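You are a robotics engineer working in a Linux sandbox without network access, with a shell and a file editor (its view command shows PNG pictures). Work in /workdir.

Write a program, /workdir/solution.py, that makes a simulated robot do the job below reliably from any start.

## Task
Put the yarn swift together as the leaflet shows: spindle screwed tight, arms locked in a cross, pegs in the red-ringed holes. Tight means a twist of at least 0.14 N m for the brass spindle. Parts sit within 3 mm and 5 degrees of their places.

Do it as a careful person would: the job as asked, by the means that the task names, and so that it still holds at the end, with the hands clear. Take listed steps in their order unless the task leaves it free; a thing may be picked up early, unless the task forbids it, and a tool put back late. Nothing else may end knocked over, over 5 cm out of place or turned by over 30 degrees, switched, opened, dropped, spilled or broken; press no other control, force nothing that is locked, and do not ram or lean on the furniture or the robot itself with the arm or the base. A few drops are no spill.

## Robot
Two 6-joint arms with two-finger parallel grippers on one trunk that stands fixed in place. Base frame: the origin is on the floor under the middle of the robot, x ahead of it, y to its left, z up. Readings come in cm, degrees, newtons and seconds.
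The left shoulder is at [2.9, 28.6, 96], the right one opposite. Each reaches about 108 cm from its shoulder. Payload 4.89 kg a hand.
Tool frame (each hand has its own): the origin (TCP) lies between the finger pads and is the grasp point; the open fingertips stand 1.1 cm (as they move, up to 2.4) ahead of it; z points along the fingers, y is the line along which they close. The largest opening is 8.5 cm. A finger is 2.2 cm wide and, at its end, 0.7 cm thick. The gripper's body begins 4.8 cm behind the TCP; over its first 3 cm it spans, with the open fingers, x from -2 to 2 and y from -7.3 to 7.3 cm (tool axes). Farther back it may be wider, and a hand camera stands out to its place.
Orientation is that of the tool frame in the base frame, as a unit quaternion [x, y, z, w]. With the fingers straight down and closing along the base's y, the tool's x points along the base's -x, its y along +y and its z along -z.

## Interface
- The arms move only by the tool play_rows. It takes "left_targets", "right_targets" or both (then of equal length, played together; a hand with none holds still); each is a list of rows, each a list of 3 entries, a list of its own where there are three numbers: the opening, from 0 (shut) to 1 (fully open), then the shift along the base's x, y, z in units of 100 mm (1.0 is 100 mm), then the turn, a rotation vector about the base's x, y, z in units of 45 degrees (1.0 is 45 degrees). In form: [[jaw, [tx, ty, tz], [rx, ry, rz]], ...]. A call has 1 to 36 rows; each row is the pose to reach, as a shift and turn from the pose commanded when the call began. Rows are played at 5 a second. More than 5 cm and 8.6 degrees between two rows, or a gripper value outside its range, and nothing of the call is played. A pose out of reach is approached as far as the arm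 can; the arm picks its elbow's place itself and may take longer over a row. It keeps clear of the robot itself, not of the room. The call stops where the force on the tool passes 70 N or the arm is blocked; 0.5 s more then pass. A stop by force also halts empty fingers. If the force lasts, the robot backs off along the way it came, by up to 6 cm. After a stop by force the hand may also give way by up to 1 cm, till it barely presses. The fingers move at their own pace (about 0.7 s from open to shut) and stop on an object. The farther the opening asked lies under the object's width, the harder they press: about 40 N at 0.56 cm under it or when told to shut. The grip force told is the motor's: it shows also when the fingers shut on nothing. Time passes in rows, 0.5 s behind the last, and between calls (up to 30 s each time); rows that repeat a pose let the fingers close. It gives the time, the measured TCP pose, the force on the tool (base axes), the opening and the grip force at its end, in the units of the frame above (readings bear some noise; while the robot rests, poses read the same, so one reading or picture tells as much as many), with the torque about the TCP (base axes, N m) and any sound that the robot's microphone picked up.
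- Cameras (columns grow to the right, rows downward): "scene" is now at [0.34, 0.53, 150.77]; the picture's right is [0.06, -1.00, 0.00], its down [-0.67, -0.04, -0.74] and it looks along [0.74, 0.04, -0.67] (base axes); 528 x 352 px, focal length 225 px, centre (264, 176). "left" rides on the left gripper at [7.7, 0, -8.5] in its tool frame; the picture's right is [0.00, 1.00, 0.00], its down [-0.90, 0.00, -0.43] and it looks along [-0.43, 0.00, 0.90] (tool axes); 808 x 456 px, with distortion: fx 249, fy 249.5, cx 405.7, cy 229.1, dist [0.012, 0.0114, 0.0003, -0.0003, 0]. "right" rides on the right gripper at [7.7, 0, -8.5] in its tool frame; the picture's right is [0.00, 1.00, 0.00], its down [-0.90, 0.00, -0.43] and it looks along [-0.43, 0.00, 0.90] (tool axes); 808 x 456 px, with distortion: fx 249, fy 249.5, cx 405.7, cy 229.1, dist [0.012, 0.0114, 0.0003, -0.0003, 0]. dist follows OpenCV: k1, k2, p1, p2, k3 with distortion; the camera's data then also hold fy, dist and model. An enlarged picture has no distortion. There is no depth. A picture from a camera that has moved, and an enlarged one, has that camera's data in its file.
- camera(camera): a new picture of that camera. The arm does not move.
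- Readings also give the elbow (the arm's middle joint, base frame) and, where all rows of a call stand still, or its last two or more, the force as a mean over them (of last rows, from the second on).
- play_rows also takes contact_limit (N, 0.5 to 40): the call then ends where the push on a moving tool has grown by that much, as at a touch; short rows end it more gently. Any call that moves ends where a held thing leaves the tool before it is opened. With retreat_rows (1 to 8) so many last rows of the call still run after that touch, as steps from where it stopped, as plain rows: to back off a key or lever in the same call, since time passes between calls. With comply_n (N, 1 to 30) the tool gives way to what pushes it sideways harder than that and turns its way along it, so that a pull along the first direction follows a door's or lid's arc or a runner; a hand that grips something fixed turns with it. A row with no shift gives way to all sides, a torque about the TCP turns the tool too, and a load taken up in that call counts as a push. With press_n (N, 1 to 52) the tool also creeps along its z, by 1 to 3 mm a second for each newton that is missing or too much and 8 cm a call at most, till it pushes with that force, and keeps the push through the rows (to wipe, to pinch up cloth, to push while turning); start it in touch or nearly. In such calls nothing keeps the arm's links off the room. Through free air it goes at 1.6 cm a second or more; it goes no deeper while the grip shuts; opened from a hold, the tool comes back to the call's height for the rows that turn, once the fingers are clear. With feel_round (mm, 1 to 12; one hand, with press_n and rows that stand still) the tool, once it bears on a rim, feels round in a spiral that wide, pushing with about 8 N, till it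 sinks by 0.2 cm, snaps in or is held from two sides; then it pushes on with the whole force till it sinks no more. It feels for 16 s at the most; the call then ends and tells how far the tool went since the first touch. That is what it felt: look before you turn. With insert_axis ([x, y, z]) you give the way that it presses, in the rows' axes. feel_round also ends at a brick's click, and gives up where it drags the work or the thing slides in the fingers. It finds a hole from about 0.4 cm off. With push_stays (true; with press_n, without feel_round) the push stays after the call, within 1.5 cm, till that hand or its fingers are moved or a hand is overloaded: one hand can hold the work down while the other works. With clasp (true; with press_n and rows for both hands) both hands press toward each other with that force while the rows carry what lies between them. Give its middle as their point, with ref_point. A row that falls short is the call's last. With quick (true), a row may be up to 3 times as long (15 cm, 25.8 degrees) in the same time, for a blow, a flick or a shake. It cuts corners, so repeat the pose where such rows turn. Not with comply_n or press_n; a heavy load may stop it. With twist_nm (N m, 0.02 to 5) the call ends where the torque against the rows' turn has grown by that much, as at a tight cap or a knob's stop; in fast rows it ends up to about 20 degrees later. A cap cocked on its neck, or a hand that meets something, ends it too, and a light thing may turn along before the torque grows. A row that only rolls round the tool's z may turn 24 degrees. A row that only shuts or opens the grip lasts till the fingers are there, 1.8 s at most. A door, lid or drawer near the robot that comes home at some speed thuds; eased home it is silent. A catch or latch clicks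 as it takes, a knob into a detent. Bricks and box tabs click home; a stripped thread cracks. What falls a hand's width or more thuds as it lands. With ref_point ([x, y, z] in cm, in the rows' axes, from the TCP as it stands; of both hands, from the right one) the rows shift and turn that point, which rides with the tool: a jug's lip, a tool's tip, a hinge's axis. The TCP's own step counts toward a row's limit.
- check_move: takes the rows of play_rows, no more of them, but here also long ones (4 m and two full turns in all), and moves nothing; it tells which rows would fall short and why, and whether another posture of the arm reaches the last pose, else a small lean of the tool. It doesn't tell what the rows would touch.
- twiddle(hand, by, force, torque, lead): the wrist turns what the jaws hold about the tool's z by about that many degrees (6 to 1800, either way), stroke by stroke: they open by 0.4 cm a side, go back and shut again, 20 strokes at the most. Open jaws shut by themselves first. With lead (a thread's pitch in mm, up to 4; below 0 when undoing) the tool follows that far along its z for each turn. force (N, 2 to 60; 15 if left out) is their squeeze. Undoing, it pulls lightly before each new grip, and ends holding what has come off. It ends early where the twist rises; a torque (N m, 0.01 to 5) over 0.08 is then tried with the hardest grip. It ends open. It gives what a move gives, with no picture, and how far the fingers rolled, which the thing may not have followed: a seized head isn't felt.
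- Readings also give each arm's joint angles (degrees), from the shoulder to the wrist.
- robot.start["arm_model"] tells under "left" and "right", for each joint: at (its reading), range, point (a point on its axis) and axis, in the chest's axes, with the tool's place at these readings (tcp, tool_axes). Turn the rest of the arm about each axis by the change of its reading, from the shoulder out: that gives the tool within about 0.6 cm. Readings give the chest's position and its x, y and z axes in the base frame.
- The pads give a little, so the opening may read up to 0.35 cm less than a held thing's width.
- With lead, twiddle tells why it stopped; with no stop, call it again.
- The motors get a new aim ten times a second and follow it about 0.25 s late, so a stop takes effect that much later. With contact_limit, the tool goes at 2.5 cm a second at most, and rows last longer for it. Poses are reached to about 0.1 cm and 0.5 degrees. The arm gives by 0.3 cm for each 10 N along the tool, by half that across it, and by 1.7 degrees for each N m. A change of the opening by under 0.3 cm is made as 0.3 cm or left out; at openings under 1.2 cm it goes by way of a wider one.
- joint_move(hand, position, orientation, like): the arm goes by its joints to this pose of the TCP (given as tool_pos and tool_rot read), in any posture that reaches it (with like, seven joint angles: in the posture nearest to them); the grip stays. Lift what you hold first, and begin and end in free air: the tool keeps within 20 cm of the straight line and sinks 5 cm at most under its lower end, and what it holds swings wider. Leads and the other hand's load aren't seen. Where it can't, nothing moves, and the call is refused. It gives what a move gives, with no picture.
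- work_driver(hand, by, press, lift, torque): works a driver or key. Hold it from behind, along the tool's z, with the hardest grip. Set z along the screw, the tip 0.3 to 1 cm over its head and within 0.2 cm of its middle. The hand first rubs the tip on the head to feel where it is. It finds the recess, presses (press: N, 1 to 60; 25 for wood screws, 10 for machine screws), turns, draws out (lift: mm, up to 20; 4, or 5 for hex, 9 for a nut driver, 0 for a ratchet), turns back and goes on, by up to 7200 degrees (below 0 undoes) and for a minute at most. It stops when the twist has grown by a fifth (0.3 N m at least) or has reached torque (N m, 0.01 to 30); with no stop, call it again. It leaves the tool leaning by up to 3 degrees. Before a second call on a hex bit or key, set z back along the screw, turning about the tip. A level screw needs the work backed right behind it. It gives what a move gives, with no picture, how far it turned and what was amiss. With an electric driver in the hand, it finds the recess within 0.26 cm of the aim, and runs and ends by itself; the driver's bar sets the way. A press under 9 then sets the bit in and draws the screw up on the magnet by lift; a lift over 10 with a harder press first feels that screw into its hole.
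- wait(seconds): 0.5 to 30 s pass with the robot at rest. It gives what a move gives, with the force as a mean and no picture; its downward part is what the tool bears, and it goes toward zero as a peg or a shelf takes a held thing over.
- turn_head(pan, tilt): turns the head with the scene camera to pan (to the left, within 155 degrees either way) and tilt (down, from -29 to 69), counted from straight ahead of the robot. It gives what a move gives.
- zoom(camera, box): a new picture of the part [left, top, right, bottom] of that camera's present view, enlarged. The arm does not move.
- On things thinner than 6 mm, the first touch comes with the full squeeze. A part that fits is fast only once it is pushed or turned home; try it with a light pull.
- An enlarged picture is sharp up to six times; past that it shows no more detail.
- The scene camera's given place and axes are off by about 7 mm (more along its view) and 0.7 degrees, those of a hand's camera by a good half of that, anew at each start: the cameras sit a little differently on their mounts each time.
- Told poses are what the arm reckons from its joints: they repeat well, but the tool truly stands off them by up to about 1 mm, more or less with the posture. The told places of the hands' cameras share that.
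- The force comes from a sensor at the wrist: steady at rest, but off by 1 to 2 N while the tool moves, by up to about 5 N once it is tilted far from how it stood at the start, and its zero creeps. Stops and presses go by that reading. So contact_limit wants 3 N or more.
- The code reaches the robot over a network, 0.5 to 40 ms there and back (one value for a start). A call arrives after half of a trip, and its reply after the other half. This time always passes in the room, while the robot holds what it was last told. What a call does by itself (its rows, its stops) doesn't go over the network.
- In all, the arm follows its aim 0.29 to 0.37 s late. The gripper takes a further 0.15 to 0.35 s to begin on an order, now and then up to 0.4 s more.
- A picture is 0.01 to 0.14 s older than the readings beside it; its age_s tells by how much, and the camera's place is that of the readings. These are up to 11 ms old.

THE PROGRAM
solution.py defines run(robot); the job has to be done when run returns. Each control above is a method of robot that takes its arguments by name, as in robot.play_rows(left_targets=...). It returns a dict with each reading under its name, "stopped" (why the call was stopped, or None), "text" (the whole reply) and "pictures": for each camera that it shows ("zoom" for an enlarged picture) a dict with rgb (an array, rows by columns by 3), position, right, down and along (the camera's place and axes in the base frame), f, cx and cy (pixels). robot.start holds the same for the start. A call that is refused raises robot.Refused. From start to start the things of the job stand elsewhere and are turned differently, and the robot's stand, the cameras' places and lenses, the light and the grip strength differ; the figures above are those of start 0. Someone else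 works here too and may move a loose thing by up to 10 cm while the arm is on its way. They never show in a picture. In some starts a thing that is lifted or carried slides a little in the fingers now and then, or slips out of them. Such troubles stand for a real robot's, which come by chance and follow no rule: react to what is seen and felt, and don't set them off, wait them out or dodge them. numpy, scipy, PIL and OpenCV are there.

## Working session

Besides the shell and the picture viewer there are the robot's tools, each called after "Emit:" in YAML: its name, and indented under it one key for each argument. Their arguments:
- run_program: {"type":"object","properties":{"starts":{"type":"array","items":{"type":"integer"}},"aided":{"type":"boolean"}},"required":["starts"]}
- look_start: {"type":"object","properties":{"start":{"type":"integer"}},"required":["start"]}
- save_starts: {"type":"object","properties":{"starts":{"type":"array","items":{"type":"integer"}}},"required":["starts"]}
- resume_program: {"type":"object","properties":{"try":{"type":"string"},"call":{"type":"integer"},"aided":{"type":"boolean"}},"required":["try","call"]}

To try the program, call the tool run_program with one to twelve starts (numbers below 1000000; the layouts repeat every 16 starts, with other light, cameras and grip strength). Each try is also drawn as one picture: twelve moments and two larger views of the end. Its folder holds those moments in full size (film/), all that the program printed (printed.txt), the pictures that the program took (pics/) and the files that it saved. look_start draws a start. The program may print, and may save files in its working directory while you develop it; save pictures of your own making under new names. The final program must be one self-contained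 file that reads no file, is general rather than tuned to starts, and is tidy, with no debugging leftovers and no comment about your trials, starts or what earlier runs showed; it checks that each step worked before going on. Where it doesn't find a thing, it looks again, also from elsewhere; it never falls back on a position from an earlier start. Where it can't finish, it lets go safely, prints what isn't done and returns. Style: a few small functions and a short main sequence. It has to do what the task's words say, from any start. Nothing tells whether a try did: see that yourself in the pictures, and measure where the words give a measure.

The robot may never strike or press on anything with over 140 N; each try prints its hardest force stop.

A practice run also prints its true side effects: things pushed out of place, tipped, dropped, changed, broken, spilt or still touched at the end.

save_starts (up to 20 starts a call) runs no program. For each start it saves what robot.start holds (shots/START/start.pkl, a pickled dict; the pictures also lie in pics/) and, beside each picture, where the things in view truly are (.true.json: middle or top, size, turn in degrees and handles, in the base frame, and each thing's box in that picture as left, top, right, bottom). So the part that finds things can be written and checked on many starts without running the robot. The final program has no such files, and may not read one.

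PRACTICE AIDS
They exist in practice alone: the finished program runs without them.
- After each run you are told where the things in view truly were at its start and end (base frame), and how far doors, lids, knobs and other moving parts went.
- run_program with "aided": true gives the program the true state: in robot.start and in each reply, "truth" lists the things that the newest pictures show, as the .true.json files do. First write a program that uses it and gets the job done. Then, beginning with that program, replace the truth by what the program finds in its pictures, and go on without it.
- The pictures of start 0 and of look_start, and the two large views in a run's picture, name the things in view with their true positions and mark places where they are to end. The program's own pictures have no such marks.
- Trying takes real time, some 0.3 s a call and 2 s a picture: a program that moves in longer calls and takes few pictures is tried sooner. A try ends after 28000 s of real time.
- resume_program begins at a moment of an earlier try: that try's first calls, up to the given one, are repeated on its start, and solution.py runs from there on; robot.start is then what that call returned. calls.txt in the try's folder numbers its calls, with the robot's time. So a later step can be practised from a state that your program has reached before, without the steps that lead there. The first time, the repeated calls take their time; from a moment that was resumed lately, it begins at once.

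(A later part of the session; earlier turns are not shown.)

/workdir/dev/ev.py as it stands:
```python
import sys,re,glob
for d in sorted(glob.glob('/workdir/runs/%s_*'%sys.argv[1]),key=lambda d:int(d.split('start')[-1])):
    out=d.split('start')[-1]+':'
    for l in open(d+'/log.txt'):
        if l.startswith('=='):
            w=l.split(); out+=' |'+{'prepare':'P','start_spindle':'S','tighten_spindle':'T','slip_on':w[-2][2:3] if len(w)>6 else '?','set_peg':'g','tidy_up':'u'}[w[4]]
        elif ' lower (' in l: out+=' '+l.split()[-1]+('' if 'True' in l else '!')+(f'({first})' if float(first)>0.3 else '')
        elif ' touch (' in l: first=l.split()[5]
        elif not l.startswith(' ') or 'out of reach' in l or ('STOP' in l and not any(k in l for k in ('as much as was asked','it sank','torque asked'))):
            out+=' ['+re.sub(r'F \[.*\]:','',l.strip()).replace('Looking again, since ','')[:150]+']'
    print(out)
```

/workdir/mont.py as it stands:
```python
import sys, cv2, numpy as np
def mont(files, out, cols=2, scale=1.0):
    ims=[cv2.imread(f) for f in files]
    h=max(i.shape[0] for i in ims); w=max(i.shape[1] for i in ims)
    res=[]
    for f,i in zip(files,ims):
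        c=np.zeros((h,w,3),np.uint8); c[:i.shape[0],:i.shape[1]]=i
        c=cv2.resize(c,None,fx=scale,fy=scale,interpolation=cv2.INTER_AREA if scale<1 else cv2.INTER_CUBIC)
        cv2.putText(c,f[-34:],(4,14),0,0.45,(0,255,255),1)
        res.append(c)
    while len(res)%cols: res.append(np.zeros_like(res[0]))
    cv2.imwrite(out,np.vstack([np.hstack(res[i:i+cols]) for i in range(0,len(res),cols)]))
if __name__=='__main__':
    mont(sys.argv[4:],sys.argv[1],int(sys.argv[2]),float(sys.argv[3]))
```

Emit:
run_program:
  starts: [34,44,40,41,36,45,43,32,33,39,42,46]

```text
start 34: the program ran to its end; ended at 1131 s after 452 calls; force stops 0; side effects: none; picture: runs/025_start34/film.png
truly, at the start (base frame, cm): bearing ring middle [77.5, -23.5, 76.3], turned -90.0 degrees; pale swift arm middle [92.7, 30.5, 76.0], turned -88.0 degrees; dark swift arm middle [92.7, -14.5, 76.0], turned -92.0 degrees; yarn peg middle [76.5, 43.0, 80.3], turned -90.0 degrees; yarn peg middle [76.5, 38.2, 80.3], turned -90.0 degrees; yarn peg middle [76.5, 33.4, 80.3], turned -90.0 degrees; yarn peg middle [76.5, 28.6, 80.3], turned -90.0 degrees; brass spindle middle [78.6, -18.2, 76.7], turned -114.0 degrees; swift foot middle [81.5, 8.0, 76.6], turned -90.0 degrees
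truly, at the end (base frame, cm): bearing ring middle [81.5, 7.9, 80.1], turned -60.0 degrees; pale swift arm middle [81.6, 8.0, 81.4], turned -161.0 degrees; dark swift arm middle [81.5, 8.0, 81.4], turned -70.0 degrees; yarn peg middle [69.8, 3.8, 85.8], turned -133.0 degrees; yarn peg middle [77.4, 19.8, 85.8], turned -165.0 degrees; yarn peg middle [85.7, -3.8, 85.8], turned -178.0 degrees; yarn peg middle [93.4, 12.1, 85.8], turned -177.0 degrees; brass spindle middle [81.5, 8.0, 80.4], turned 28.0 degrees
Looking again, since the spindle does not sit well in the fingers
Looking again, since the spindle has to be laid down for another grip

start 44: the program ran to its end; ended at 1228 s after 477 calls; force stops 0; side effects: none; picture: runs/025_start44/film.png
truly, at the start (base frame, cm): bearing ring middle [77.5, -18.5, 76.3], turned -90.0 degrees; pale swift arm middle [94.6, 44.3, 76.0], turned -90.0 degrees; dark swift arm middle [92.7, -9.5, 76.0], turned -92.0 degrees; yarn peg middle [76.5, 48.0, 80.3], turned -90.0 degrees; yarn peg middle [76.5, 43.2, 80.3], turned -90.0 degrees; yarn peg middle [76.5, 38.4, 80.3], turned -90.0 degrees; yarn peg middle [76.5, 33.6, 80.3], turned -90.0 degrees; brass spindle middle [80.5, 2.2, 76.5], turned -127.0 degrees
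truly, at the end (base frame, cm): bearing ring middle [81.4, 13.0, 80.1], turned 171.0 degrees; pale swift arm middle [81.5, 13.0, 81.4], turned -170.0 degrees; dark swift arm middle [81.5, 13.0, 81.4], turned -80.0 degrees; yarn peg middle [79.2, 25.2, 85.8], turned -159.0 degrees; yarn peg middle [69.2, 10.8, 85.8], turned -122.0 degrees; yarn peg middle [83.8, 0.7, 85.8], turned -172.0 degrees; yarn peg middle [93.8, 15.2, 85.8], turned -38.0 degrees; brass spindle middle [81.5, 13.0, 80.4], turned 34.0 degrees
Looking again, since the spindle has to be laid down for another grip
Looking again, since the right hand was stopped on its way
Looking again, since the spindle is not tight on the boss

start 40: the program ran to its end; ended at 1290 s after 507 calls; force stops 0; side effects: none; picture: runs/025_start40/film.png
truly, at the start (base frame, cm): bearing ring middle [77.5, -33.5, 76.3], turned -90.0 degrees; pale swift arm middle [82.5, 34.4, 76.0], turned -86.0 degrees; dark swift arm middle [92.7, -24.5, 76.0], turned -92.0 degrees; yarn peg middle [76.5, 33.0, 80.3], turned -90.0 degrees; yarn peg middle [76.5, 28.2, 80.3], turned -90.0 degrees; yarn peg middle [76.5, 23.4, 80.3], turned -90.0 degrees; yarn peg middle [76.5, 18.6, 80.3], turned -90.0 degrees; brass spindle middle [86.4, -27.9, 76.5], turned 159.0 degrees
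truly, at the end (base frame, cm): bearing ring middle [77.5, -33.5, 76.3], turned -90.0 degrees; pale swift arm middle [82.5, 34.4, 76.0], turned -86.0 degrees; dark swift arm middle [92.7, -24.5, 76.0], turned -92.0 degrees; yarn peg middle [76.5, 33.0, 80.3], turned -90.0 degrees; yarn peg middle [76.5, 28.2, 80.3], turned -90.0 degrees; yarn peg middle [76.5, 23.4, 80.3], turned -90.0 degrees; yarn peg middle [76.5, 18.6, 80.3], turned -90.0 degrees; brass spindle middle [86.6, -30.5, 76.5], turned -90.0 degrees
Looking again, since the spindle does not sit well in the fingers
Looking again, since the spindle does not sit well in the fingers
Looking again, since the spindle does not sit well in the fingers
Looking again, since the spindle does not sit well in the fingers
Looking again, since the spindle does not sit well in the fingers
Looking again, since the spindle does not sit well in the fingers
Looking again, since the spindle does not sit well in the fingers
Looking again, since the spindle does not sit well in the fingers
Looking again, since the spindle does not sit well in the fingers
Looking again, since the spindle does not sit well in the fingers
Looking again, since the spindle does not sit well in the fingers
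Looking again, since the spindle does not sit well in the fingers
Not done: set the spindle into the foot
Not done: screw the spindle tight
Not done: put on the bearing ring
Not done: put on the pale arm
Not done: put on the dark arm
Not done: set peg 1 of 4
Not done: set peg 2 of 4
Not done: set peg 3 of 4
Not done: set peg 4 of 4

start 41: the program ran to its end; ended at 1195 s after 460 calls; force stops 0; side effects: none; picture: runs/025_start41/film.png
truly, at the start (base frame, cm): bearing ring middle [82.5, -33.5, 76.3], turned -90.0 degrees; pale swift arm middle [94.7, 29.8, 76.0], turned -112.0 degrees; dark swift arm middle [97.7, -24.5, 76.0], turned -92.0 degrees; yarn peg middle [81.5, 33.0, 80.3], turned -90.0 degrees; yarn peg middle [81.5, 28.2, 80.3], turned -90.0 degrees; yarn peg middle [81.5, 23.4, 80.3], turned -90.0 degrees; yarn peg middle [81.5, 18.6, 80.3], turned -90.0 degrees; brass spindle middle [77.6, -24.7, 76.5], turned -47.0 degrees
truly, at the end (base frame, cm): pale swift arm middle [86.5, -2.0, 81.4], turned 20.0 degrees; dark swift arm middle [86.5, -2.0, 81.4], turned -70.0 degrees; yarn peg middle [98.2, 2.2, 85.8], turned -88.0 degrees; yarn peg middle [82.3, 9.7, 85.8], turned -114.0 degrees; yarn peg middle [74.7, -6.3, 85.8], turned -42.0 degrees; yarn peg middle [90.7, -13.8, 85.8], turned -130.0 degrees; brass spindle middle [86.5, -2.0, 80.4], turned -153.0 degrees
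Looking again, since the spindle does not sit well in the fingers
Looking again, since the spindle has to be laid down for another grip
Looking again, since the right hand was stopped on its way

start 36: the program ran to its end; ended at 864 s after 350 calls; force stops 0; side effects: none; picture: runs/025_start36/film.png
truly, at the start (base frame, cm): bearing ring middle [77.5, -23.5, 76.3], turned -90.0 degrees; pale swift arm middle [90.5, 40.4, 76.0], turned 112.0 degrees; dark swift arm middle [92.7, -14.5, 76.0], turned -92.0 degrees; yarn peg middle [76.5, 43.0, 80.3], turned -90.0 degrees; yarn peg middle [76.5, 38.2, 80.3], turned -90.0 degrees; yarn peg middle [76.5, 33.4, 80.3], turned -90.0 degrees; yarn peg middle [76.5, 28.6, 80.3], turned -90.0 degrees; brass spindle middle [81.8, -15.4, 76.5], turned -124.0 degrees; swift foot middle [81.5, 8.0, 76.6], turned -90.0 degrees; yarn swift project board middle [81.5, 8.0, 75.4], turned -90.0 degrees
truly, at the end (base frame, cm): bearing ring middle [81.5, 8.0, 80.1], turned -63.0 degrees; pale swift arm middle [81.5, 8.0, 81.4], turned -160.0 degrees; dark swift arm middle [81.5, 8.0, 81.4], turned -70.0 degrees; yarn peg middle [69.7, 3.7, 85.8], turned -132.0 degrees; yarn peg middle [77.2, 19.7, 85.8], turned -161.0 degrees; yarn peg middle [85.8, -3.8, 85.8], turned -179.0 degrees; yarn peg middle [93.2, 12.3, 85.8], turned -163.0 degrees; brass spindle middle [81.5, 8.0, 80.4], turned 43.0 degrees

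start 45: the program ran to its end; ended at 926 s after 365 calls; force stops 0; side effects: none; picture: runs/025_start45/film.png
truly, at the start (base frame, cm): bearing ring middle [77.5, -18.5, 76.3], turned -90.0 degrees; pale swift arm middle [89.3, 42.4, 76.0], turned -86.0 degrees; dark swift arm middle [92.7, -9.5, 76.0], turned -92.0 degrees; yarn peg middle [76.5, 48.0, 80.3], turned -90.0 degrees; yarn peg middle [76.5, 43.2, 80.3], turned -90.0 degrees; yarn peg middle [76.5, 38.4, 80.3], turned -90.0 degrees; yarn peg middle [76.5, 33.6, 80.3], turned -90.0 degrees; brass spindle middle [87.1, -8.0, 76.5], turned -140.0 degrees; swift foot middle [81.5, 13.0, 76.6], turned -90.0 degrees; yarn swift project board middle [81.5, 13.0, 75.4], turned -90.0 degrees
truly, at the end (base frame, cm): bearing ring middle [81.6, 13.0, 80.1], turned -180.0 degrees; pale swift arm middle [81.5, 13.0, 81.4], turned -170.0 degrees; dark swift arm middle [81.5, 13.0, 81.4], turned -80.0 degrees; yarn peg middle [79.3, 25.2, 85.8], turned -168.0 degrees; yarn peg middle [69.3, 10.7, 85.8], turned -126.0 degrees; yarn peg middle [83.8, 0.7, 85.8], turned -174.0 degrees; yarn peg middle [93.8, 15.2, 85.8], turned -35.0 degrees; brass spindle middle [81.5, 13.0, 80.4], turned 44.0 degrees

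start 43: the program ran to its end; ended at 1740 s after 525 calls; force stops 0; side effects: none; picture: runs/025_start43/film.png
truly, at the start (base frame, cm): bearing ring middle [82.5, -23.5, 76.3], turned -90.0 degrees; pale swift arm middle [94.6, 40.3, 76.0], turned -71.0 degrees; dark swift arm middle [97.7, -14.5, 76.0], turned -92.0 degrees; yarn peg middle [81.5, 43.0, 80.3], turned -90.0 degrees; yarn peg middle [81.5, 38.2, 80.3], turned -90.0 degrees; yarn peg middle [81.5, 33.4, 80.3], turned -90.0 degrees; yarn peg middle [81.5, 28.6, 80.3], turned -90.0 degrees; brass spindle middle [88.7, -3.3, 76.5], turned -3.0 degrees
truly, at the end (base frame, cm): bearing ring middle [82.5, -23.5, 76.3], turned -90.0 degrees; pale swift arm middle [94.6, 40.3, 76.0], turned -71.0 degrees; dark swift arm middle [97.7, -14.5, 76.0], turned -92.0 degrees; yarn peg middle [81.5, 43.0, 80.3], turned -90.0 degrees; yarn peg middle [81.5, 38.2, 80.3], turned -90.0 degrees; yarn peg middle [81.5, 33.4, 80.3], turned -90.0 degrees; yarn peg middle [81.5, 28.6, 80.3], turned -90.0 degrees; brass spindle middle [83.0, 3.0, 81.2], turned -2.0 degrees
Looking again, since the spindle does not sit well in the fingers
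Looking again, since the spindle is not to be seen
Looking again, since the spindle is not to be seen
Looking again, since the spindle is not to be seen
Looking again, since the spindle is not to be seen
Looking again, since the spindle is not to be seen
Looking again, since the spindle is not to be seen
Looking again, since the spindle is not to be seen
Looking again, since the spindle is not to be seen
Looking again, since the spindle is not to be seen
Looking again, since the spindle is not to be seen
Looking again, since the spindle is no longer where it was
Not done: set the spindle into the foot
Not done: screw the spindle tight
Not done: put on the bearing ring
Not done: put on the pale arm
Not done: put on the dark arm
Not done: set peg 1 of 4
Not done: set peg 2 of 4
Not done: set peg 3 of 4
Not done: set peg 4 of 4

start 32: the program ran to its end; ended at 1159 s after 453 calls; force stops 0; side effects: none; picture: runs/025_start32/film.png
truly, at the start (base frame, cm): bearing ring middle [77.5, -28.5, 76.3], turned -90.0 degrees; pale swift arm middle [96.9, 12.9, 76.0], turned -85.0 degrees; dark swift arm middle [94.5, -27.2, 76.0], turned 77.0 degrees; yarn peg middle [76.5, 38.0, 80.3], turned -90.0 degrees; yarn peg middle [76.5, 33.2, 80.3], turned -90.0 degrees; yarn peg middle [76.5, 28.4, 80.3], turned -90.0 degrees; yarn peg middle [76.5, 23.6, 80.3], turned -90.0 degrees; brass spindle middle [83.4, -23.3, 76.5], turned -53.0 degrees; swift foot middle [81.5, 3.0, 76.6], turned -90.0 degrees; yarn swift project board middle [81.5, 3.0, 75.4], turned -90.0 degrees
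truly, at the end (base frame, cm): bearing ring middle [81.5, 3.0, 80.1], turned -35.0 degrees; pale swift arm middle [81.5, 3.0, 81.4], turned -150.0 degrees; dark swift arm middle [81.5, 3.0, 81.4], turned 120.0 degrees; yarn peg middle [70.6, -3.2, 85.8], turned -123.0 degrees; yarn peg middle [92.3, 9.2, 85.8], turned 177.0 degrees; yarn peg middle [75.2, 13.8, 85.8], turned -109.0 degrees; yarn peg middle [87.8, -7.8, 85.8], turned -157.0 degrees; brass spindle middle [81.5, 3.0, 80.4], turned -129.0 degrees
Looking again, since the spindle is no longer where it was
Looking again, since the right hand was stopped on its way
Looking again, since the right hand was stopped on its way

start 33: the program ran to its end; ended at 1259 s after 508 calls; force stops 0; side effects: none; picture: runs/025_start33/film.png
truly, at the start (base frame, cm): bearing ring middle [77.5, -38.5, 76.3], turned -90.0 degrees; pale swift arm middle [92.7, 15.5, 76.0], turned -88.0 degrees; dark swift arm middle [89.9, -34.4, 76.0], turned 90.0 degrees; yarn peg middle [76.5, 28.0, 80.3], turned -90.0 degrees; yarn peg middle [76.5, 23.2, 80.3], turned -90.0 degrees; yarn peg middle [76.5, 18.4, 80.3], turned -90.0 degrees; yarn peg middle [76.5, 13.6, 80.3], turned -90.0 degrees; brass spindle middle [73.6, -19.1, 76.5], turned 28.0 degrees; swift foot middle [81.5, -7.0, 76.6], turned -90.0 degrees; yarn swift project board middle [81.5, -7.0, 75.4], turned -90.0 degrees
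truly, at the end (base frame, cm): bearing ring middle [81.5, -7.0, 80.1], turned -66.0 degrees; pale swift arm middle [81.5, -7.0, 81.4], turned -91.0 degrees; dark swift arm middle [81.5, -7.0, 81.4], turned 179.0 degrees; yarn peg middle [81.6, 5.4, 85.8], turned -34.0 degrees; yarn peg middle [69.0, -6.8, 85.8], turned -176.0 degrees; yarn peg middle [81.4, -19.5, 85.8], turned -156.0 degrees; yarn peg middle [94.0, -7.1, 85.8], turned -150.0 degrees; brass spindle middle [81.5, -7.0, 80.4], turned 35.0 degrees
Looking again, since the left hand was stopped on its way
Looking again, since the left hand was stopped on its way
Looking again, since the peg has to be laid down for another grip

start 39: the program ran to its end; ended at 976 s after 383 calls; force stops 0; side effects: none; picture: runs/025_start39/film.png
truly, at the start (base frame, cm): bearing ring middle [77.5, -23.5, 76.3], turned -90.0 degrees; pale swift arm middle [85.2, 40.2, 76.0], turned 82.0 degrees; dark swift arm middle [93.7, -19.3, 76.0], turned 95.0 degrees; yarn peg middle [76.5, 43.0, 80.3], turned -90.0 degrees; yarn peg middle [76.5, 38.2, 80.3], turned -90.0 degrees; yarn peg middle [76.5, 33.4, 80.3], turned -90.0 degrees; yarn peg middle [76.5, 28.6, 80.3], turned -90.0 degrees; brass spindle middle [75.4, -6.3, 76.5], turned 78.0 degrees; swift foot middle [81.5, 8.0, 76.6], turned -90.0 degrees; yarn swift project board middle [81.5, 8.0, 75.4], turned -90.0 degrees
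truly, at the end (base frame, cm): bearing ring middle [81.5, 8.0, 80.1], turned -61.0 degrees; pale swift arm middle [81.6, 8.0, 81.4], turned 20.0 degrees; dark swift arm middle [81.5, 8.0, 81.4], turned 110.0 degrees; yarn peg middle [69.9, 3.6, 85.8], turned -131.0 degrees; yarn peg middle [77.3, 19.8, 85.8], turned -162.0 degrees; yarn peg middle [85.8, -3.7, 85.8], turned 169.0 degrees; yarn peg middle [93.3, 12.4, 85.8], turned -163.0 degrees; brass spindle middle [81.5, 8.0, 80.4], turned 65.0 degrees
Looking again, since the right hand was stopped on its way

start 42: the program ran to its end; ended at 874 s after 354 calls; force stops 0; side effects: none; picture: runs/025_start42/film.png
truly, at the start (base frame, cm): bearing ring middle [77.5, -23.5, 76.3], turned -90.0 degrees; pale swift arm middle [94.1, 37.5, 76.0], turned -99.0 degrees; dark swift arm middle [92.7, -14.5, 76.0], turned -92.0 degrees; yarn peg middle [76.5, 43.0, 80.3], turned -90.0 degrees; yarn peg middle [76.5, 38.2, 80.3], turned -90.0 degrees; yarn peg middle [76.5, 33.4, 80.3], turned -90.0 degrees; yarn peg middle [76.5, 28.6, 80.3], turned -90.0 degrees; brass spindle middle [86.2, -15.0, 76.5], turned 63.0 degrees; swift foot middle [81.5, 8.0, 76.6], turned -90.0 degrees; yarn swift project board middle [81.5, 8.0, 75.4], turned -90.0 degrees
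truly, at the end (base frame, cm): bearing ring middle [81.4, 8.0, 80.1], turned -61.0 degrees; pale swift arm middle [81.5, 8.0, 81.4], turned -160.0 degrees; dark swift arm middle [81.5, 8.0, 81.4], turned -70.0 degrees; yarn peg middle [69.7, 3.7, 85.8], turned -132.0 degrees; yarn peg middle [77.1, 19.7, 85.8], turned -164.0 degrees; yarn peg middle [85.9, -3.7, 85.8], turned -176.0 degrees; yarn peg middle [93.2, 12.4, 85.8], turned -160.0 degrees; brass spindle middle [81.5, 8.0, 80.4], turned 46.0 degrees

start 46: the program ran to its end; ended at 884 s after 353 calls; force stops 0; side effects: none; picture: runs/025_start46/film.png
truly, at the start (base frame, cm): bearing ring middle [77.5, -28.5, 76.3], turned -90.0 degrees; pale swift arm middle [83.3, 30.2, 76.0], turned 88.0 degrees; dark swift arm middle [92.7, -19.5, 76.0], turned -92.0 degrees; yarn peg middle [76.5, 38.0, 80.3], turned -90.0 degrees; yarn peg middle [76.5, 33.2, 80.3], turned -90.0 degrees; yarn peg middle [76.5, 28.4, 80.3], turned -90.0 degrees; yarn peg middle [76.5, 23.6, 80.3], turned -90.0 degrees; brass spindle middle [78.8, -8.1, 76.5], turned 60.0 degrees; swift foot middle [81.5, 3.0, 76.6], turned -90.0 degrees; yarn swift project board middle [81.5, 3.0, 75.4], turned -90.0 degrees
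truly, at the end (base frame, cm): bearing ring middle [81.5, 3.0, 80.1], turned -63.0 degrees; pale swift arm middle [81.5, 3.0, 81.4], turned -90.0 degrees; dark swift arm middle [81.5, 3.0, 81.4], turned 180.0 degrees; yarn peg middle [81.5, 15.5, 85.8], turned -109.0 degrees; yarn peg middle [94.0, 3.0, 85.8], turned 161.0 degrees; yarn peg middle [68.9, 3.1, 85.8], turned -108.0 degrees; yarn peg middle [81.4, -9.5, 85.8], turned 177.0 degrees; brass spindle middle [81.5, 3.0, 80.4], turned 48.0 degrees
```

```bash
cd /workdir && python3 dev/ev.py 025 | sed 's/; the commanded.\{0,40\}\]/]/g; s/stopped in row [0-9]* ([a-z]* hand): //g' | cut -c1-800; for s in 40 43 41 34; do echo "--- $s"; grep -v '^   ' runs/025_start$s/log.txt | sed -n '6,19p' | grep -v 'STOP.*as much as' | cut -c1-230; done
```

```text
32: |P |S [the spindle is no longer where it was] |u |P |S -0.01 |T |b [t536.7 right STOP at [ 79.85 -12.85  87.47] w 0.0  the held thing left the tool] [the right hand was stopped on its way] |u |P |b [t620.8 right STOP at [ 81.92 -16.76  86.87] w 2.49  the held thing left the tool] [the right hand was stopped on its way] |u 2.32!(2.32) |P |b 0.10 |p 0.18 |d 0.01 |g -0.01 |g 0.02 |g 0.05 |g 0.00 |u
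33: |P |S 0.01 |T |b 0.09 |p [t505.5 left STOP at [92.57 19.98 89.41] w 0.0  the held thing left the tool] [the left hand was stopped on its way] |u |P |p 0.37!(0.81) 0.04 |d 0.28(1.98) |g 0.09 |g -0.01 |g 0.03(0.59) |g [t976.6 left STOP at [71.38 -3.12 94.15] w 0.0  the held thing left the tool] [the left hand was stopped on its way] |u |P |g [the peg has to be laid down for another grip] |u 1.60!(1.68) |P |g 0.04 |u
34: |P |S [the spindle does not sit well in the fingers] |u 1.59!(1.60) |P |S [the spindle has to be laid down for another grip] |u 1.57!(1.57) |P |S 0.07 |T |b 0.15 |p 0.09 |d 0.08 |g -0.03 |g 0.02 |g 0.09 |g 0.00 |u
36: |P |S 0.02 |T |b 0.10 |p 0.13 |d 0.04 |g 0.01(0.64) |g 0.05 |g -0.01 |g 0.03 |u
39: |P |S [t180.4 right STOP at [75.77 -7.41 80.37] w 0.0  the held thing left the tool] [the right hand was stopped on its way] |u |P |S 0.12 |T |b 0.10 |p 0.07 |d 0.05(2.05) |g -0.04 |g -0.01 |g 0.04 |g 0.00 |u
40: |P |S [the spindle does not sit well in the fingers] |u 1.59!(1.59) |P |S [the spindle does not sit well in the fingers] |u 1.58!(1.60) |P |S [the spindle does not sit well in the fingers] |u 1.51!(1.51) |P |S [the spindle does not sit well in the fingers] |u 1.95!(1.95) |P |S [the spindle does not sit well in the fingers] |u 1.49!(1.49) |P |S [the spindle does not sit well in the fingers] |u 1.56!(1.57) |P |S [the spindle does not sit well in the fingers] |u 1.58!(1.58) |P |S [the spindle does not sit well in the fingers] |u 1.58!(1.59) |P |S [the spindle does not sit well in the fingers] |u 1.49!(1.58) |P |S [the spindle does not sit well in the fingers] |u 1.50!(1.50) |P |S [the spindle does not sit well in the fingers] |u 1.49!(1.50) |P |S [the spindle does not sit well in the fing
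41: |P |S [the spindle does not sit well in the fingers] |u 3.90!(4.02) |P |S [the spindle has to be laid down for another grip] |u 1.55!(1.55) |P |S 0.10 |T |b 0.15 |p 0.14 |d [t797.8 right STOP at [ 97.37 -30.97  80.39] w 0.0  the held thing left the tool] [the right hand was stopped on its way] |u |P |d 0.09 |g 0.04 |g -0.01 |g 0.05 |g 0.06 |u
42: |P |S 0.08 |T |b 0.07(3.65) |p 0.12 |d 0.05(1.99) |g 0.04 |g 0.07 |g 0.08 |g 0.04 |u
43: |P |S 2.15!(2.16) [the spindle does not sit well in the fingers] |u [t237.1 left STOP at [82.33  2.55 87.72] w 0.0  the held thing left the tool] 7.89!(7.92) |P |S [the spindle is not to be seen] |u |P |S [the spindle is not to be seen] |u |P |S [the spindle is not to be seen] |u |P |S [the spindle is not to be seen] |u |P |S [the spindle is not to be seen] |u |P |S [the spindle is not to be seen] |u |P |S [the spindle is not to be seen] |u |P |S [the spindle is not to be seen] |u |P |S [the spindle is not to be seen] |u |P |S [the spindle is not to be seen] |u |P |S [the spindle is no longer where it was] |u [Not done: set the spindle into the foot] [Not done: screw the spindle tight] [Not done: put on the bearing ring] [Not done: put on the pale arm] [Not done: put on the dark arm] [
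44: |P |S [the spindle has to be laid down for another grip] |u 1.53!(1.60) |P |S [t314.4 right STOP at [76.35  0.13 87.14] w 0.0  the held thing left the tool] [the right hand was stopped on its way] |u |P |S 0.11 |T [the spindle is not tight on the boss] |u |P |T |b 0.18 |p 0.24 |d 0.73!(0.96) 0.09(0.88) |g 0.05 |g 0.05 |g -0.00 |g -0.02 |u
45: |P |S 0.04 |T |b 0.14 |p 0.12 |d 0.69!(0.87) 0.09 |g 0.00 |g 0.00 |g 0.04 |g 0.03(0.60) |u
46: |P |S 0.04 |T |b 0.13 |p 0.07 |d 0.05 |g 0.02 |g -0.03 |g 0.07 |g 0.04 |u
--- 40
  #1 t160.4 inspect SPINDLE score 0.51 at [ 87.84 -27.98  76.63] moved [ 0.09  0.01 -0.08] turned [-2.95 -0.52  0.58] pics [26, 27]
  t160.4 plan (0.0s): none
  t160.4 plan (0.6s): spindle right tool [ 85.25 -27.85  78.24] z [-0.    0.01 -1.  ] posture [ 11.99   3.44 102.46] held [-2.6 -0.   1.6] clear 4.5 width 0.9 goal [ 67.74 -14.95  76.54] yaw -70 posture [ 25.06  84.44 102.34] clea
  #2 t165.6 take SPINDLE score 0.46 at [ 87.87 -27.98  76.63] moved [ 0.03 -0.   -0.  ] turned [ 0.    0.   -0.06] pics [28]
  t172.0 touch (0.0s): right short 0.07 at [ 85.34 -27.82  78.23] miss [ 0.07  0.03 -0.  ]
  t173.9 grip (0.0s): right spindle width 0.87
  #3 t175.4 hold SPINDLE score 0.24 at [ 88.09 -28.05  79.55] moved [-0.21 -0.09 -0.44] turned [0.04 0.77 0.01] pics [29]
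  #4 t175.4 hold SPINDLE score 0.30 at [ 88.17 -28.09  81.39] moved [-0.27 -0.12 -2.28] turned [  0.02 -23.04   0.17] pics [29]
Looking again, since the spindle does not sit well in the fingers
== t175.4 cpu 42 tidy_up []
  #5 t177.6 hold SPINDLE score 0.25 at [ 88.14 -28.06  79.3 ] moved [-0.26 -0.1  -0.2 ] turned [0.05 2.82 0.1 ] pics [30]
  #6 t177.6 hold SPINDLE score 0.30 at [ 89.43 -27.95  79.5 ] moved [-1.54  0.08 -0.4 ] turned [ -0.02 -24.26  -0.09] pics [30]
  t184.2 touch (0.0s): right short 1.59 at [ 85.36 -27.8   78.23] miss [0.05 0.01 1.59]
--- 43
  #1 t160.2 inspect SPINDLE score 0.56 at [87.17 -3.04 76.53] moved [-0.08  0.01  0.05] turned [ 0.52 -0.32  0.34] pics [26, 27]
  t160.2 plan (0.0s): spindle right tool [87.17 -3.09 77.71] z [ 0.01  0.04 -1.  ] posture [  3.    27.11 101.72] held [-0.    0.    1.18] clear 0.7 width 2.8 goal [81.54 -4.08 86.04] yaw -90 posture [ 14.28 -83.02 103.12] clear 7
  #2 t166.7 take SPINDLE score 0.52 at [87.19 -3.03 76.53] moved [ 0.02  0.01 -0.  ] turned [-0.   -0.   -0.27] pics [28]
  t172.9 touch (0.0s): right short 0.07 at [87.21 -3.13 77.74] miss [ 0.03 -0.06  0.03]
  t174.8 grip (0.0s): right spindle width 2.75
  #3 t176.2 hold SPINDLE score 0.49 at [87.27 -3.05 78.96] moved [-0.06 -0.03  0.14] turned [ 0.    0.46 -0.1 ] pics [29]
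  #4 t176.2 hold SPINDLE score 0.36 at [86.15 -2.84 80.93] moved [ 1.07  0.05 -1.83] turned [ 0.   16.23  0.05] pics [29]
  #5 t183.7 hold SPINDLE score 0.52 at [81.52 -4.08 86.07] moved [-0.01  0.02  0.04] turned [-0.01  0.46 -0.09] pics [30]
  #6 t183.7 hold SPINDLE score 0.52 at [81.52 -4.08 86.07] moved [-0.01  0.02  0.04] turned [-0.01  0.53 -0.09] pics [30]
  t199.3 touch (0.0s): left short 0.03 at [81.53 -1.32 88.77] miss [-0.01  0.   -0.03]
  t201.1 grip (0.0s): left spindle width 0.88
  #7 t218.8 hold SPINDLE score 0.49 at [83.08  4.97 81.67] moved [0.   0.04 0.02] turned [ 0.11  0.01 -0.  ] pics [31]
  #8 t218.8 hold SPINDLE score 0.36 at [83.4   4.55 83.61] moved [ 0.54  0.07 -1.92] turned [ -0.06 -23.15  -0.01] pics [31]
  #9 t218.8 spot BOSS score 0.70 at [86.5   7.98 78.11] moved [-0.05  0.06 -0.01] turned [0. 0. 0.] pics [32]
--- 41
  #1 t163.7 inspect SPINDLE score 0.47 at [ 77.39 -23.2   76.58] moved [ 0.02  0.05 -0.1 ] turned [0.02 3.02 0.98] pics [26, 27]
  t163.7 plan (0.0s): none
  t163.7 plan (0.7s): spindle right tool [ 77.6  -25.79  78.18] z [ 0.06  0.   -1.  ] posture [ 20.79  85.35 101.69] held [2.6 0.  1.6] clear 1.2 width 0.9 goal [ 72.31 -13.16  76.53] yaw 100 posture [ 20.87  90.73 102.33] clear 8
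  #2 t172.1 take SPINDLE score 0.53 at [ 77.42 -23.24  76.58] moved [ 0.03 -0.03  0.  ] turned [-0.   -0.   -0.33] pics [28]
  t178.6 touch (0.0s): right short 0.11 at [ 77.54 -25.76  78.23] miss [-0.07  0.07  0.04]
  t180.7 grip (0.0s): right spindle width 0.87
  #3 t182.2 hold SPINDLE score 0.17 at [ 77.48 -23.14  79.  ] moved [0.02 0.04 0.12] turned [-0.02  2.21  0.08] pics [29]
  #4 t182.2 hold SPINDLE score 0.18 at [ 77.48 -24.81  81.35] moved [-1.64  0.01 -2.24] turned [ 0.01 24.19  0.04] pics [29]
Looking again, since the spindle does not sit well in the fingers
== t182.2 cpu 44 tidy_up []
  #5 t184.3 hold SPINDLE score 0.17 at [ 77.44 -23.29  78.68] moved [-0.12 -0.03  0.44] turned [ 0.02 -1.83 -0.12] pics [30]
  #6 t184.3 hold SPINDLE score 0.19 at [ 77.46 -24.68  81.48] moved [-1.51  0.   -2.36] turned [-0.02 24.97 -0.08] pics [30]
  t189.6 touch (0.0s): right short 4.02 at [ 77.51 -25.76  80.64] miss [-0.02  0.    4.02]
--- 34
  #1 t159.3 inspect SPINDLE score 0.51 at [ 79.71 -19.3   76.55] moved [ 0.03  0.   -0.07] turned [-7.87  7.15  1.57] pics [26, 27]
  t159.3 plan (0.0s): none
  t159.3 plan (0.8s): spindle left tool [ 77.18 -17.88  78.19] z [ 0.46  0.28 -0.84] posture [ 2.85 15.34 96.51] held [-2.54  0.    2.16] clear 0.3 width 0.9 goal [67.86 -4.92 76.49] yaw -70 posture [ 21.64  46.54 100.31] clear 6.
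  #2 t175.3 take SPINDLE score 0.44 at [ 79.68 -19.35  76.54] moved [-0.04 -0.05 -0.02] turned [ 0.   -0.    0.09] pics [28]
  t182.1 touch (0.0s): left short 0.05 at [ 77.19 -17.92  78.19] miss [0.05 0.01 0.02]
  t183.9 grip (0.0s): left spindle width 0.89
  #3 t185.4 hold SPINDLE score 0.22 at [ 79.41 -19.35  79.36] moved [ 0.12 -0.07 -0.42] turned [ 0.13 -2.28  0.55] pics [29]
  #4 t185.4 hold SPINDLE score 0.23 at [ 79.75 -19.93  79.66] moved [-0.56 -0.01 -0.69] turned [ 0.06 21.77  0.13] pics [29]
Looking again, since the spindle does not sit well in the fingers
== t185.4 cpu 43 tidy_up []
  #5 t187.4 hold SPINDLE score 0.22 at [ 79.42 -19.36  79.35] moved [ 0.11 -0.07 -0.42] turned [ 0.14 -2.33  0.61] pics [30]
  #6 t187.4 hold SPINDLE score 0.21 at [ 79.89 -20.09  79.68] moved [-0.78  0.01 -0.69] turned [ 0.03 19.45  0.08] pics [30]
  t193.8 touch (0.0s): left short 1.60 at [ 77.2  -17.93  78.3 ] miss [0.02 0.04 1.6 ]
```

```bash
cd /workdir && grep -v 'STOP.*as much as' runs/025_start43/log.txt | sed -n '19,40p' | cut -c1-250; python3 mont.py o.png 3 0.6 runs/025_start40/fit003.jpg runs/025_start41/fit003.jpg runs/025_start43/fit007.jpg runs/025_start43/fit01[0-6].jpg $(ls runs/025_start43/pics/*zoom*png | sed -n '38p;41p')
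```

```text
  #9 t218.8 spot BOSS score 0.70 at [86.5   7.98 78.11] moved [-0.05  0.06 -0.01] turned [0. 0. 0.] pics [32]
  t223.7 touch (0.0s): left short 2.16 at [86.52  7.97 85.68] miss [-0.01 -0.02  2.16]
  t228.2 lower (0.0s): left False rest 2.15
  #10 t231.1 hold SPINDLE score 0.27 at [83.11  5.   81.26] moved [ 0.07 -0.04  0.46] turned [-0.07 -0.76 -0.  ] pics [33]
  #11 t231.1 hold SPINDLE score 0.28 at [83.83  4.   81.1 ] moved [1.31 0.07 0.62] turned [-0.73  6.74  0.04] pics [33]
Looking again, since the spindle does not sit well in the fingers
== t231.1 cpu 49 tidy_up []
  #12 t233.6 hold SPINDLE score 0.27 at [83.05  5.05 81.34] moved [-0.   -0.03  0.38] turned [ 0.1  -3.01  0.  ] pics [34]
  #13 t233.6 hold SPINDLE score 0.32 at [84.62  3.15 82.35] moved [ 2.46  0.02 -0.63] turned [ 0.43  9.27 -0.03] pics [34]
  t237.1 left STOP at [82.33  2.55 87.72] w 0.0 F [0.3, 0.1, 0.8] T [-0.04, 0.09, 0.02]: stopped in row 12 (left hand): the held thing left the tool; the commanded pose is now the measured one
  t239.7 touch (0.0s): left short 7.92 at [82.29  2.6  86.79] miss [-0.04  0.05  7.92]
  t245.8 lower (0.1s): left False rest 7.89
== t257.0 cpu 49 prepare []
  t357.5 survey (158.9s): boss [83.03  2.94 78.04] bearing ring[ 82.49 -23.59  76.33] dark arm[ 97.68 -14.6   76.03] pale arm[94.66 40.24 75.85] block[ 82.5  -15.09  75.76] peg[81.53 28.52 76.79] peg[81.53 33.32 76.77] peg[81.54 38.13 76.75] peg[81.5
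== t357.5 cpu 208 start_spindle []
Looking again, since the spindle is not to be seen
== t357.5 cpu 208 tidy_up []
== t395.1 cpu 208 prepare []
  t491.4 survey (155.6s): boss [83.02  2.93 78.04] bearing ring[ 82.48 -23.58  76.33] dark arm[ 97.67 -14.59  76.03] pale arm[94.67 40.25 75.84] block[ 82.49 -15.09  75.76] peg[81.55 28.53 76.76] peg[81.55 33.34 76.76] peg[81.56 38.15 76.72] peg[81.5
== t491.4 cpu 364 start_spindle []
Looking again, since the spindle is not to be seen
== t491.4 cpu 364 tidy_up []
```

View /workdir/o.png

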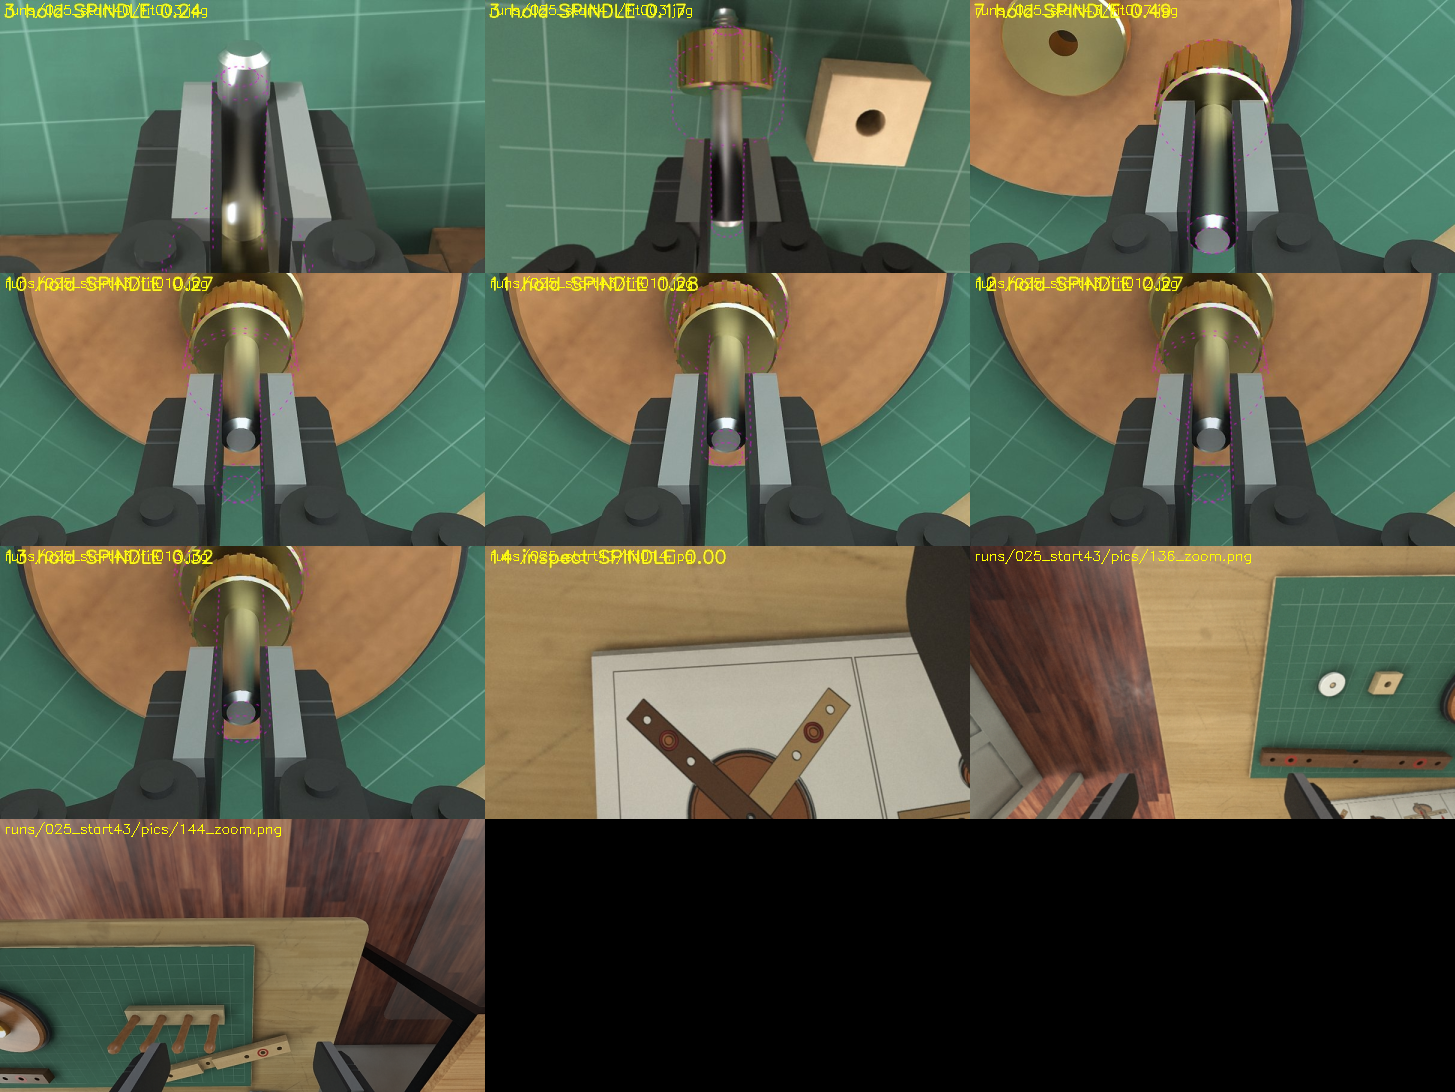

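```bash
cd /workdir && awk '/== .* tighten/{n++} n>=1 && n<=2' runs/025_start44/log.txt | head -24 | cut -c1-240; grep -h 'rolled' runs/025_*/log.txt | cut -c1-160 | head -30
```

```text
== t480.4 cpu 117 tighten_spindle []
  #22 t492.6 inspect SPINDLE score 0.52 at [81.47 13.   79.73] moved [-0.04  0.05  0.45] turned [-0.04 -0.02  0.  ] pics [55, 56]
  t503.8 touch (0.0s): left short 0.08 at [81.41 12.96 81.6 ] miss [-0.06 -0.04 -0.03]
      fingers rolled: 1050.0
  t641.1 left STOP at [81.46 13.03 81.02] w 4.15 F [0.2, -0.1, -0.3] T [0.03, 0.04, -0.02]: the twist at the wrist rose to the torque asked for
      fingers rolled: 794.0
  #23 t651.5 inspect SPINDLE score 0.49 at [81.43 13.02 79.15] moved [-0.04  0.02  0.21] turned [-0.1  -0.08  3.47] pics [57, 58]
Looking again, since the spindle is not tight on the boss
== t651.5 cpu 119 tidy_up []
== t660.6 cpu 119 prepare []
  t685.4 survey (30.6s): boss [81.47 12.95 78.08] dark arm[92.73 -9.61 76.02] bearing ring[ 77.51 -18.61  76.35] block[ 77.47 -10.11  75.8 ] pale arm[94.64 44.29 76.04] peg[76.5  33.6  77.01] peg[76.5  38.41 77.02] peg[76.52 48.04 76.97] pe
== t685.4 cpu 150 tighten_spindle []
  #24 t727.5 inspect SPINDLE score 0.48 at [81.46 12.99 79.07] moved [-0.01  0.05 -0.21] turned [-0.04  0.01  0.  ] pics [65, 66]
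  t739.0 touch (0.0s): left short 0.08 at [81.38 12.98 80.98] miss [-0.08 -0.01  0.01]
  t751.3 left STOP at [81.48 13.04 81.  ] w 4.12 F [0.5, -0.3, -0.5] T [0.05, 0.07, 0.0]: the twist at the wrist rose to the torque asked for
      fingers rolled: 0.0
  #25 t761.4 inspect SPINDLE score 0.47 at [81.47 13.02 79.06] moved [0.01 0.03 0.11] turned [-0.02  0.05  2.04] pics [67, 68]
== t761.4 cpu 151 slip_on ['bearing ring']
  #26 t774.0 inspect RING score 0.76 at [ 77.57 -18.58  76.3 ] moved [ 0.05  0.03 -0.05] turned [ 0.03  2.51 -0.12] pics [69, 70]
  t774.0 plan (0.1s): bearing ring left tool [ 77.55 -18.21  78.55] z [ 0.01 -0.21 -0.98] posture [   2.28 -121.42  101.11] held [-0.1  -0.    2.28] clear 5.2 width 3.6 goal [81.47 13.02 80.08] yaw 180 posture [  5.66 -10.51 108.04] clear 0
  #27 t788.0 take RING score 0.71 at [ 77.57 -18.44  76.34] moved [0.   0.15 0.04] turned [0. 0. 0.] pics [71]
  t793.0 touch (0.0s): left short 0.05 at [ 77.53 -18.08  78.62] miss [-0.02 -0.02  0.03]
  t794.8 grip (0.0s): left bearing ring width 3.6
  #28 t796.2 hold RING score 0.62 at [ 77.57 -18.45  78.85] moved [-0.02 -0.03 -0.04] turned [0.17 0.57 0.03] pics [72]
      fingers rolled: 1050.0
      fingers rolled: 823.0
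      fingers rolled: 1050.0
      fingers rolled: 794.0
      fingers rolled: 1050.0
      fingers rolled: 795.0
      fingers rolled: 1050.0
      fingers rolled: 795.0
      fingers rolled: 1050.0
      fingers rolled: 823.0
      fingers rolled: 1050.0
      fingers rolled: 792.0
      fingers rolled: 1050.0
      fingers rolled: 819.0
      fingers rolled: 1050.0
      fingers rolled: 794.0
      fingers rolled: 0.0
      fingers rolled: 1050.0
      fingers rolled: 817.0
      fingers rolled: 1050.0
      fingers rolled: 818.0
```

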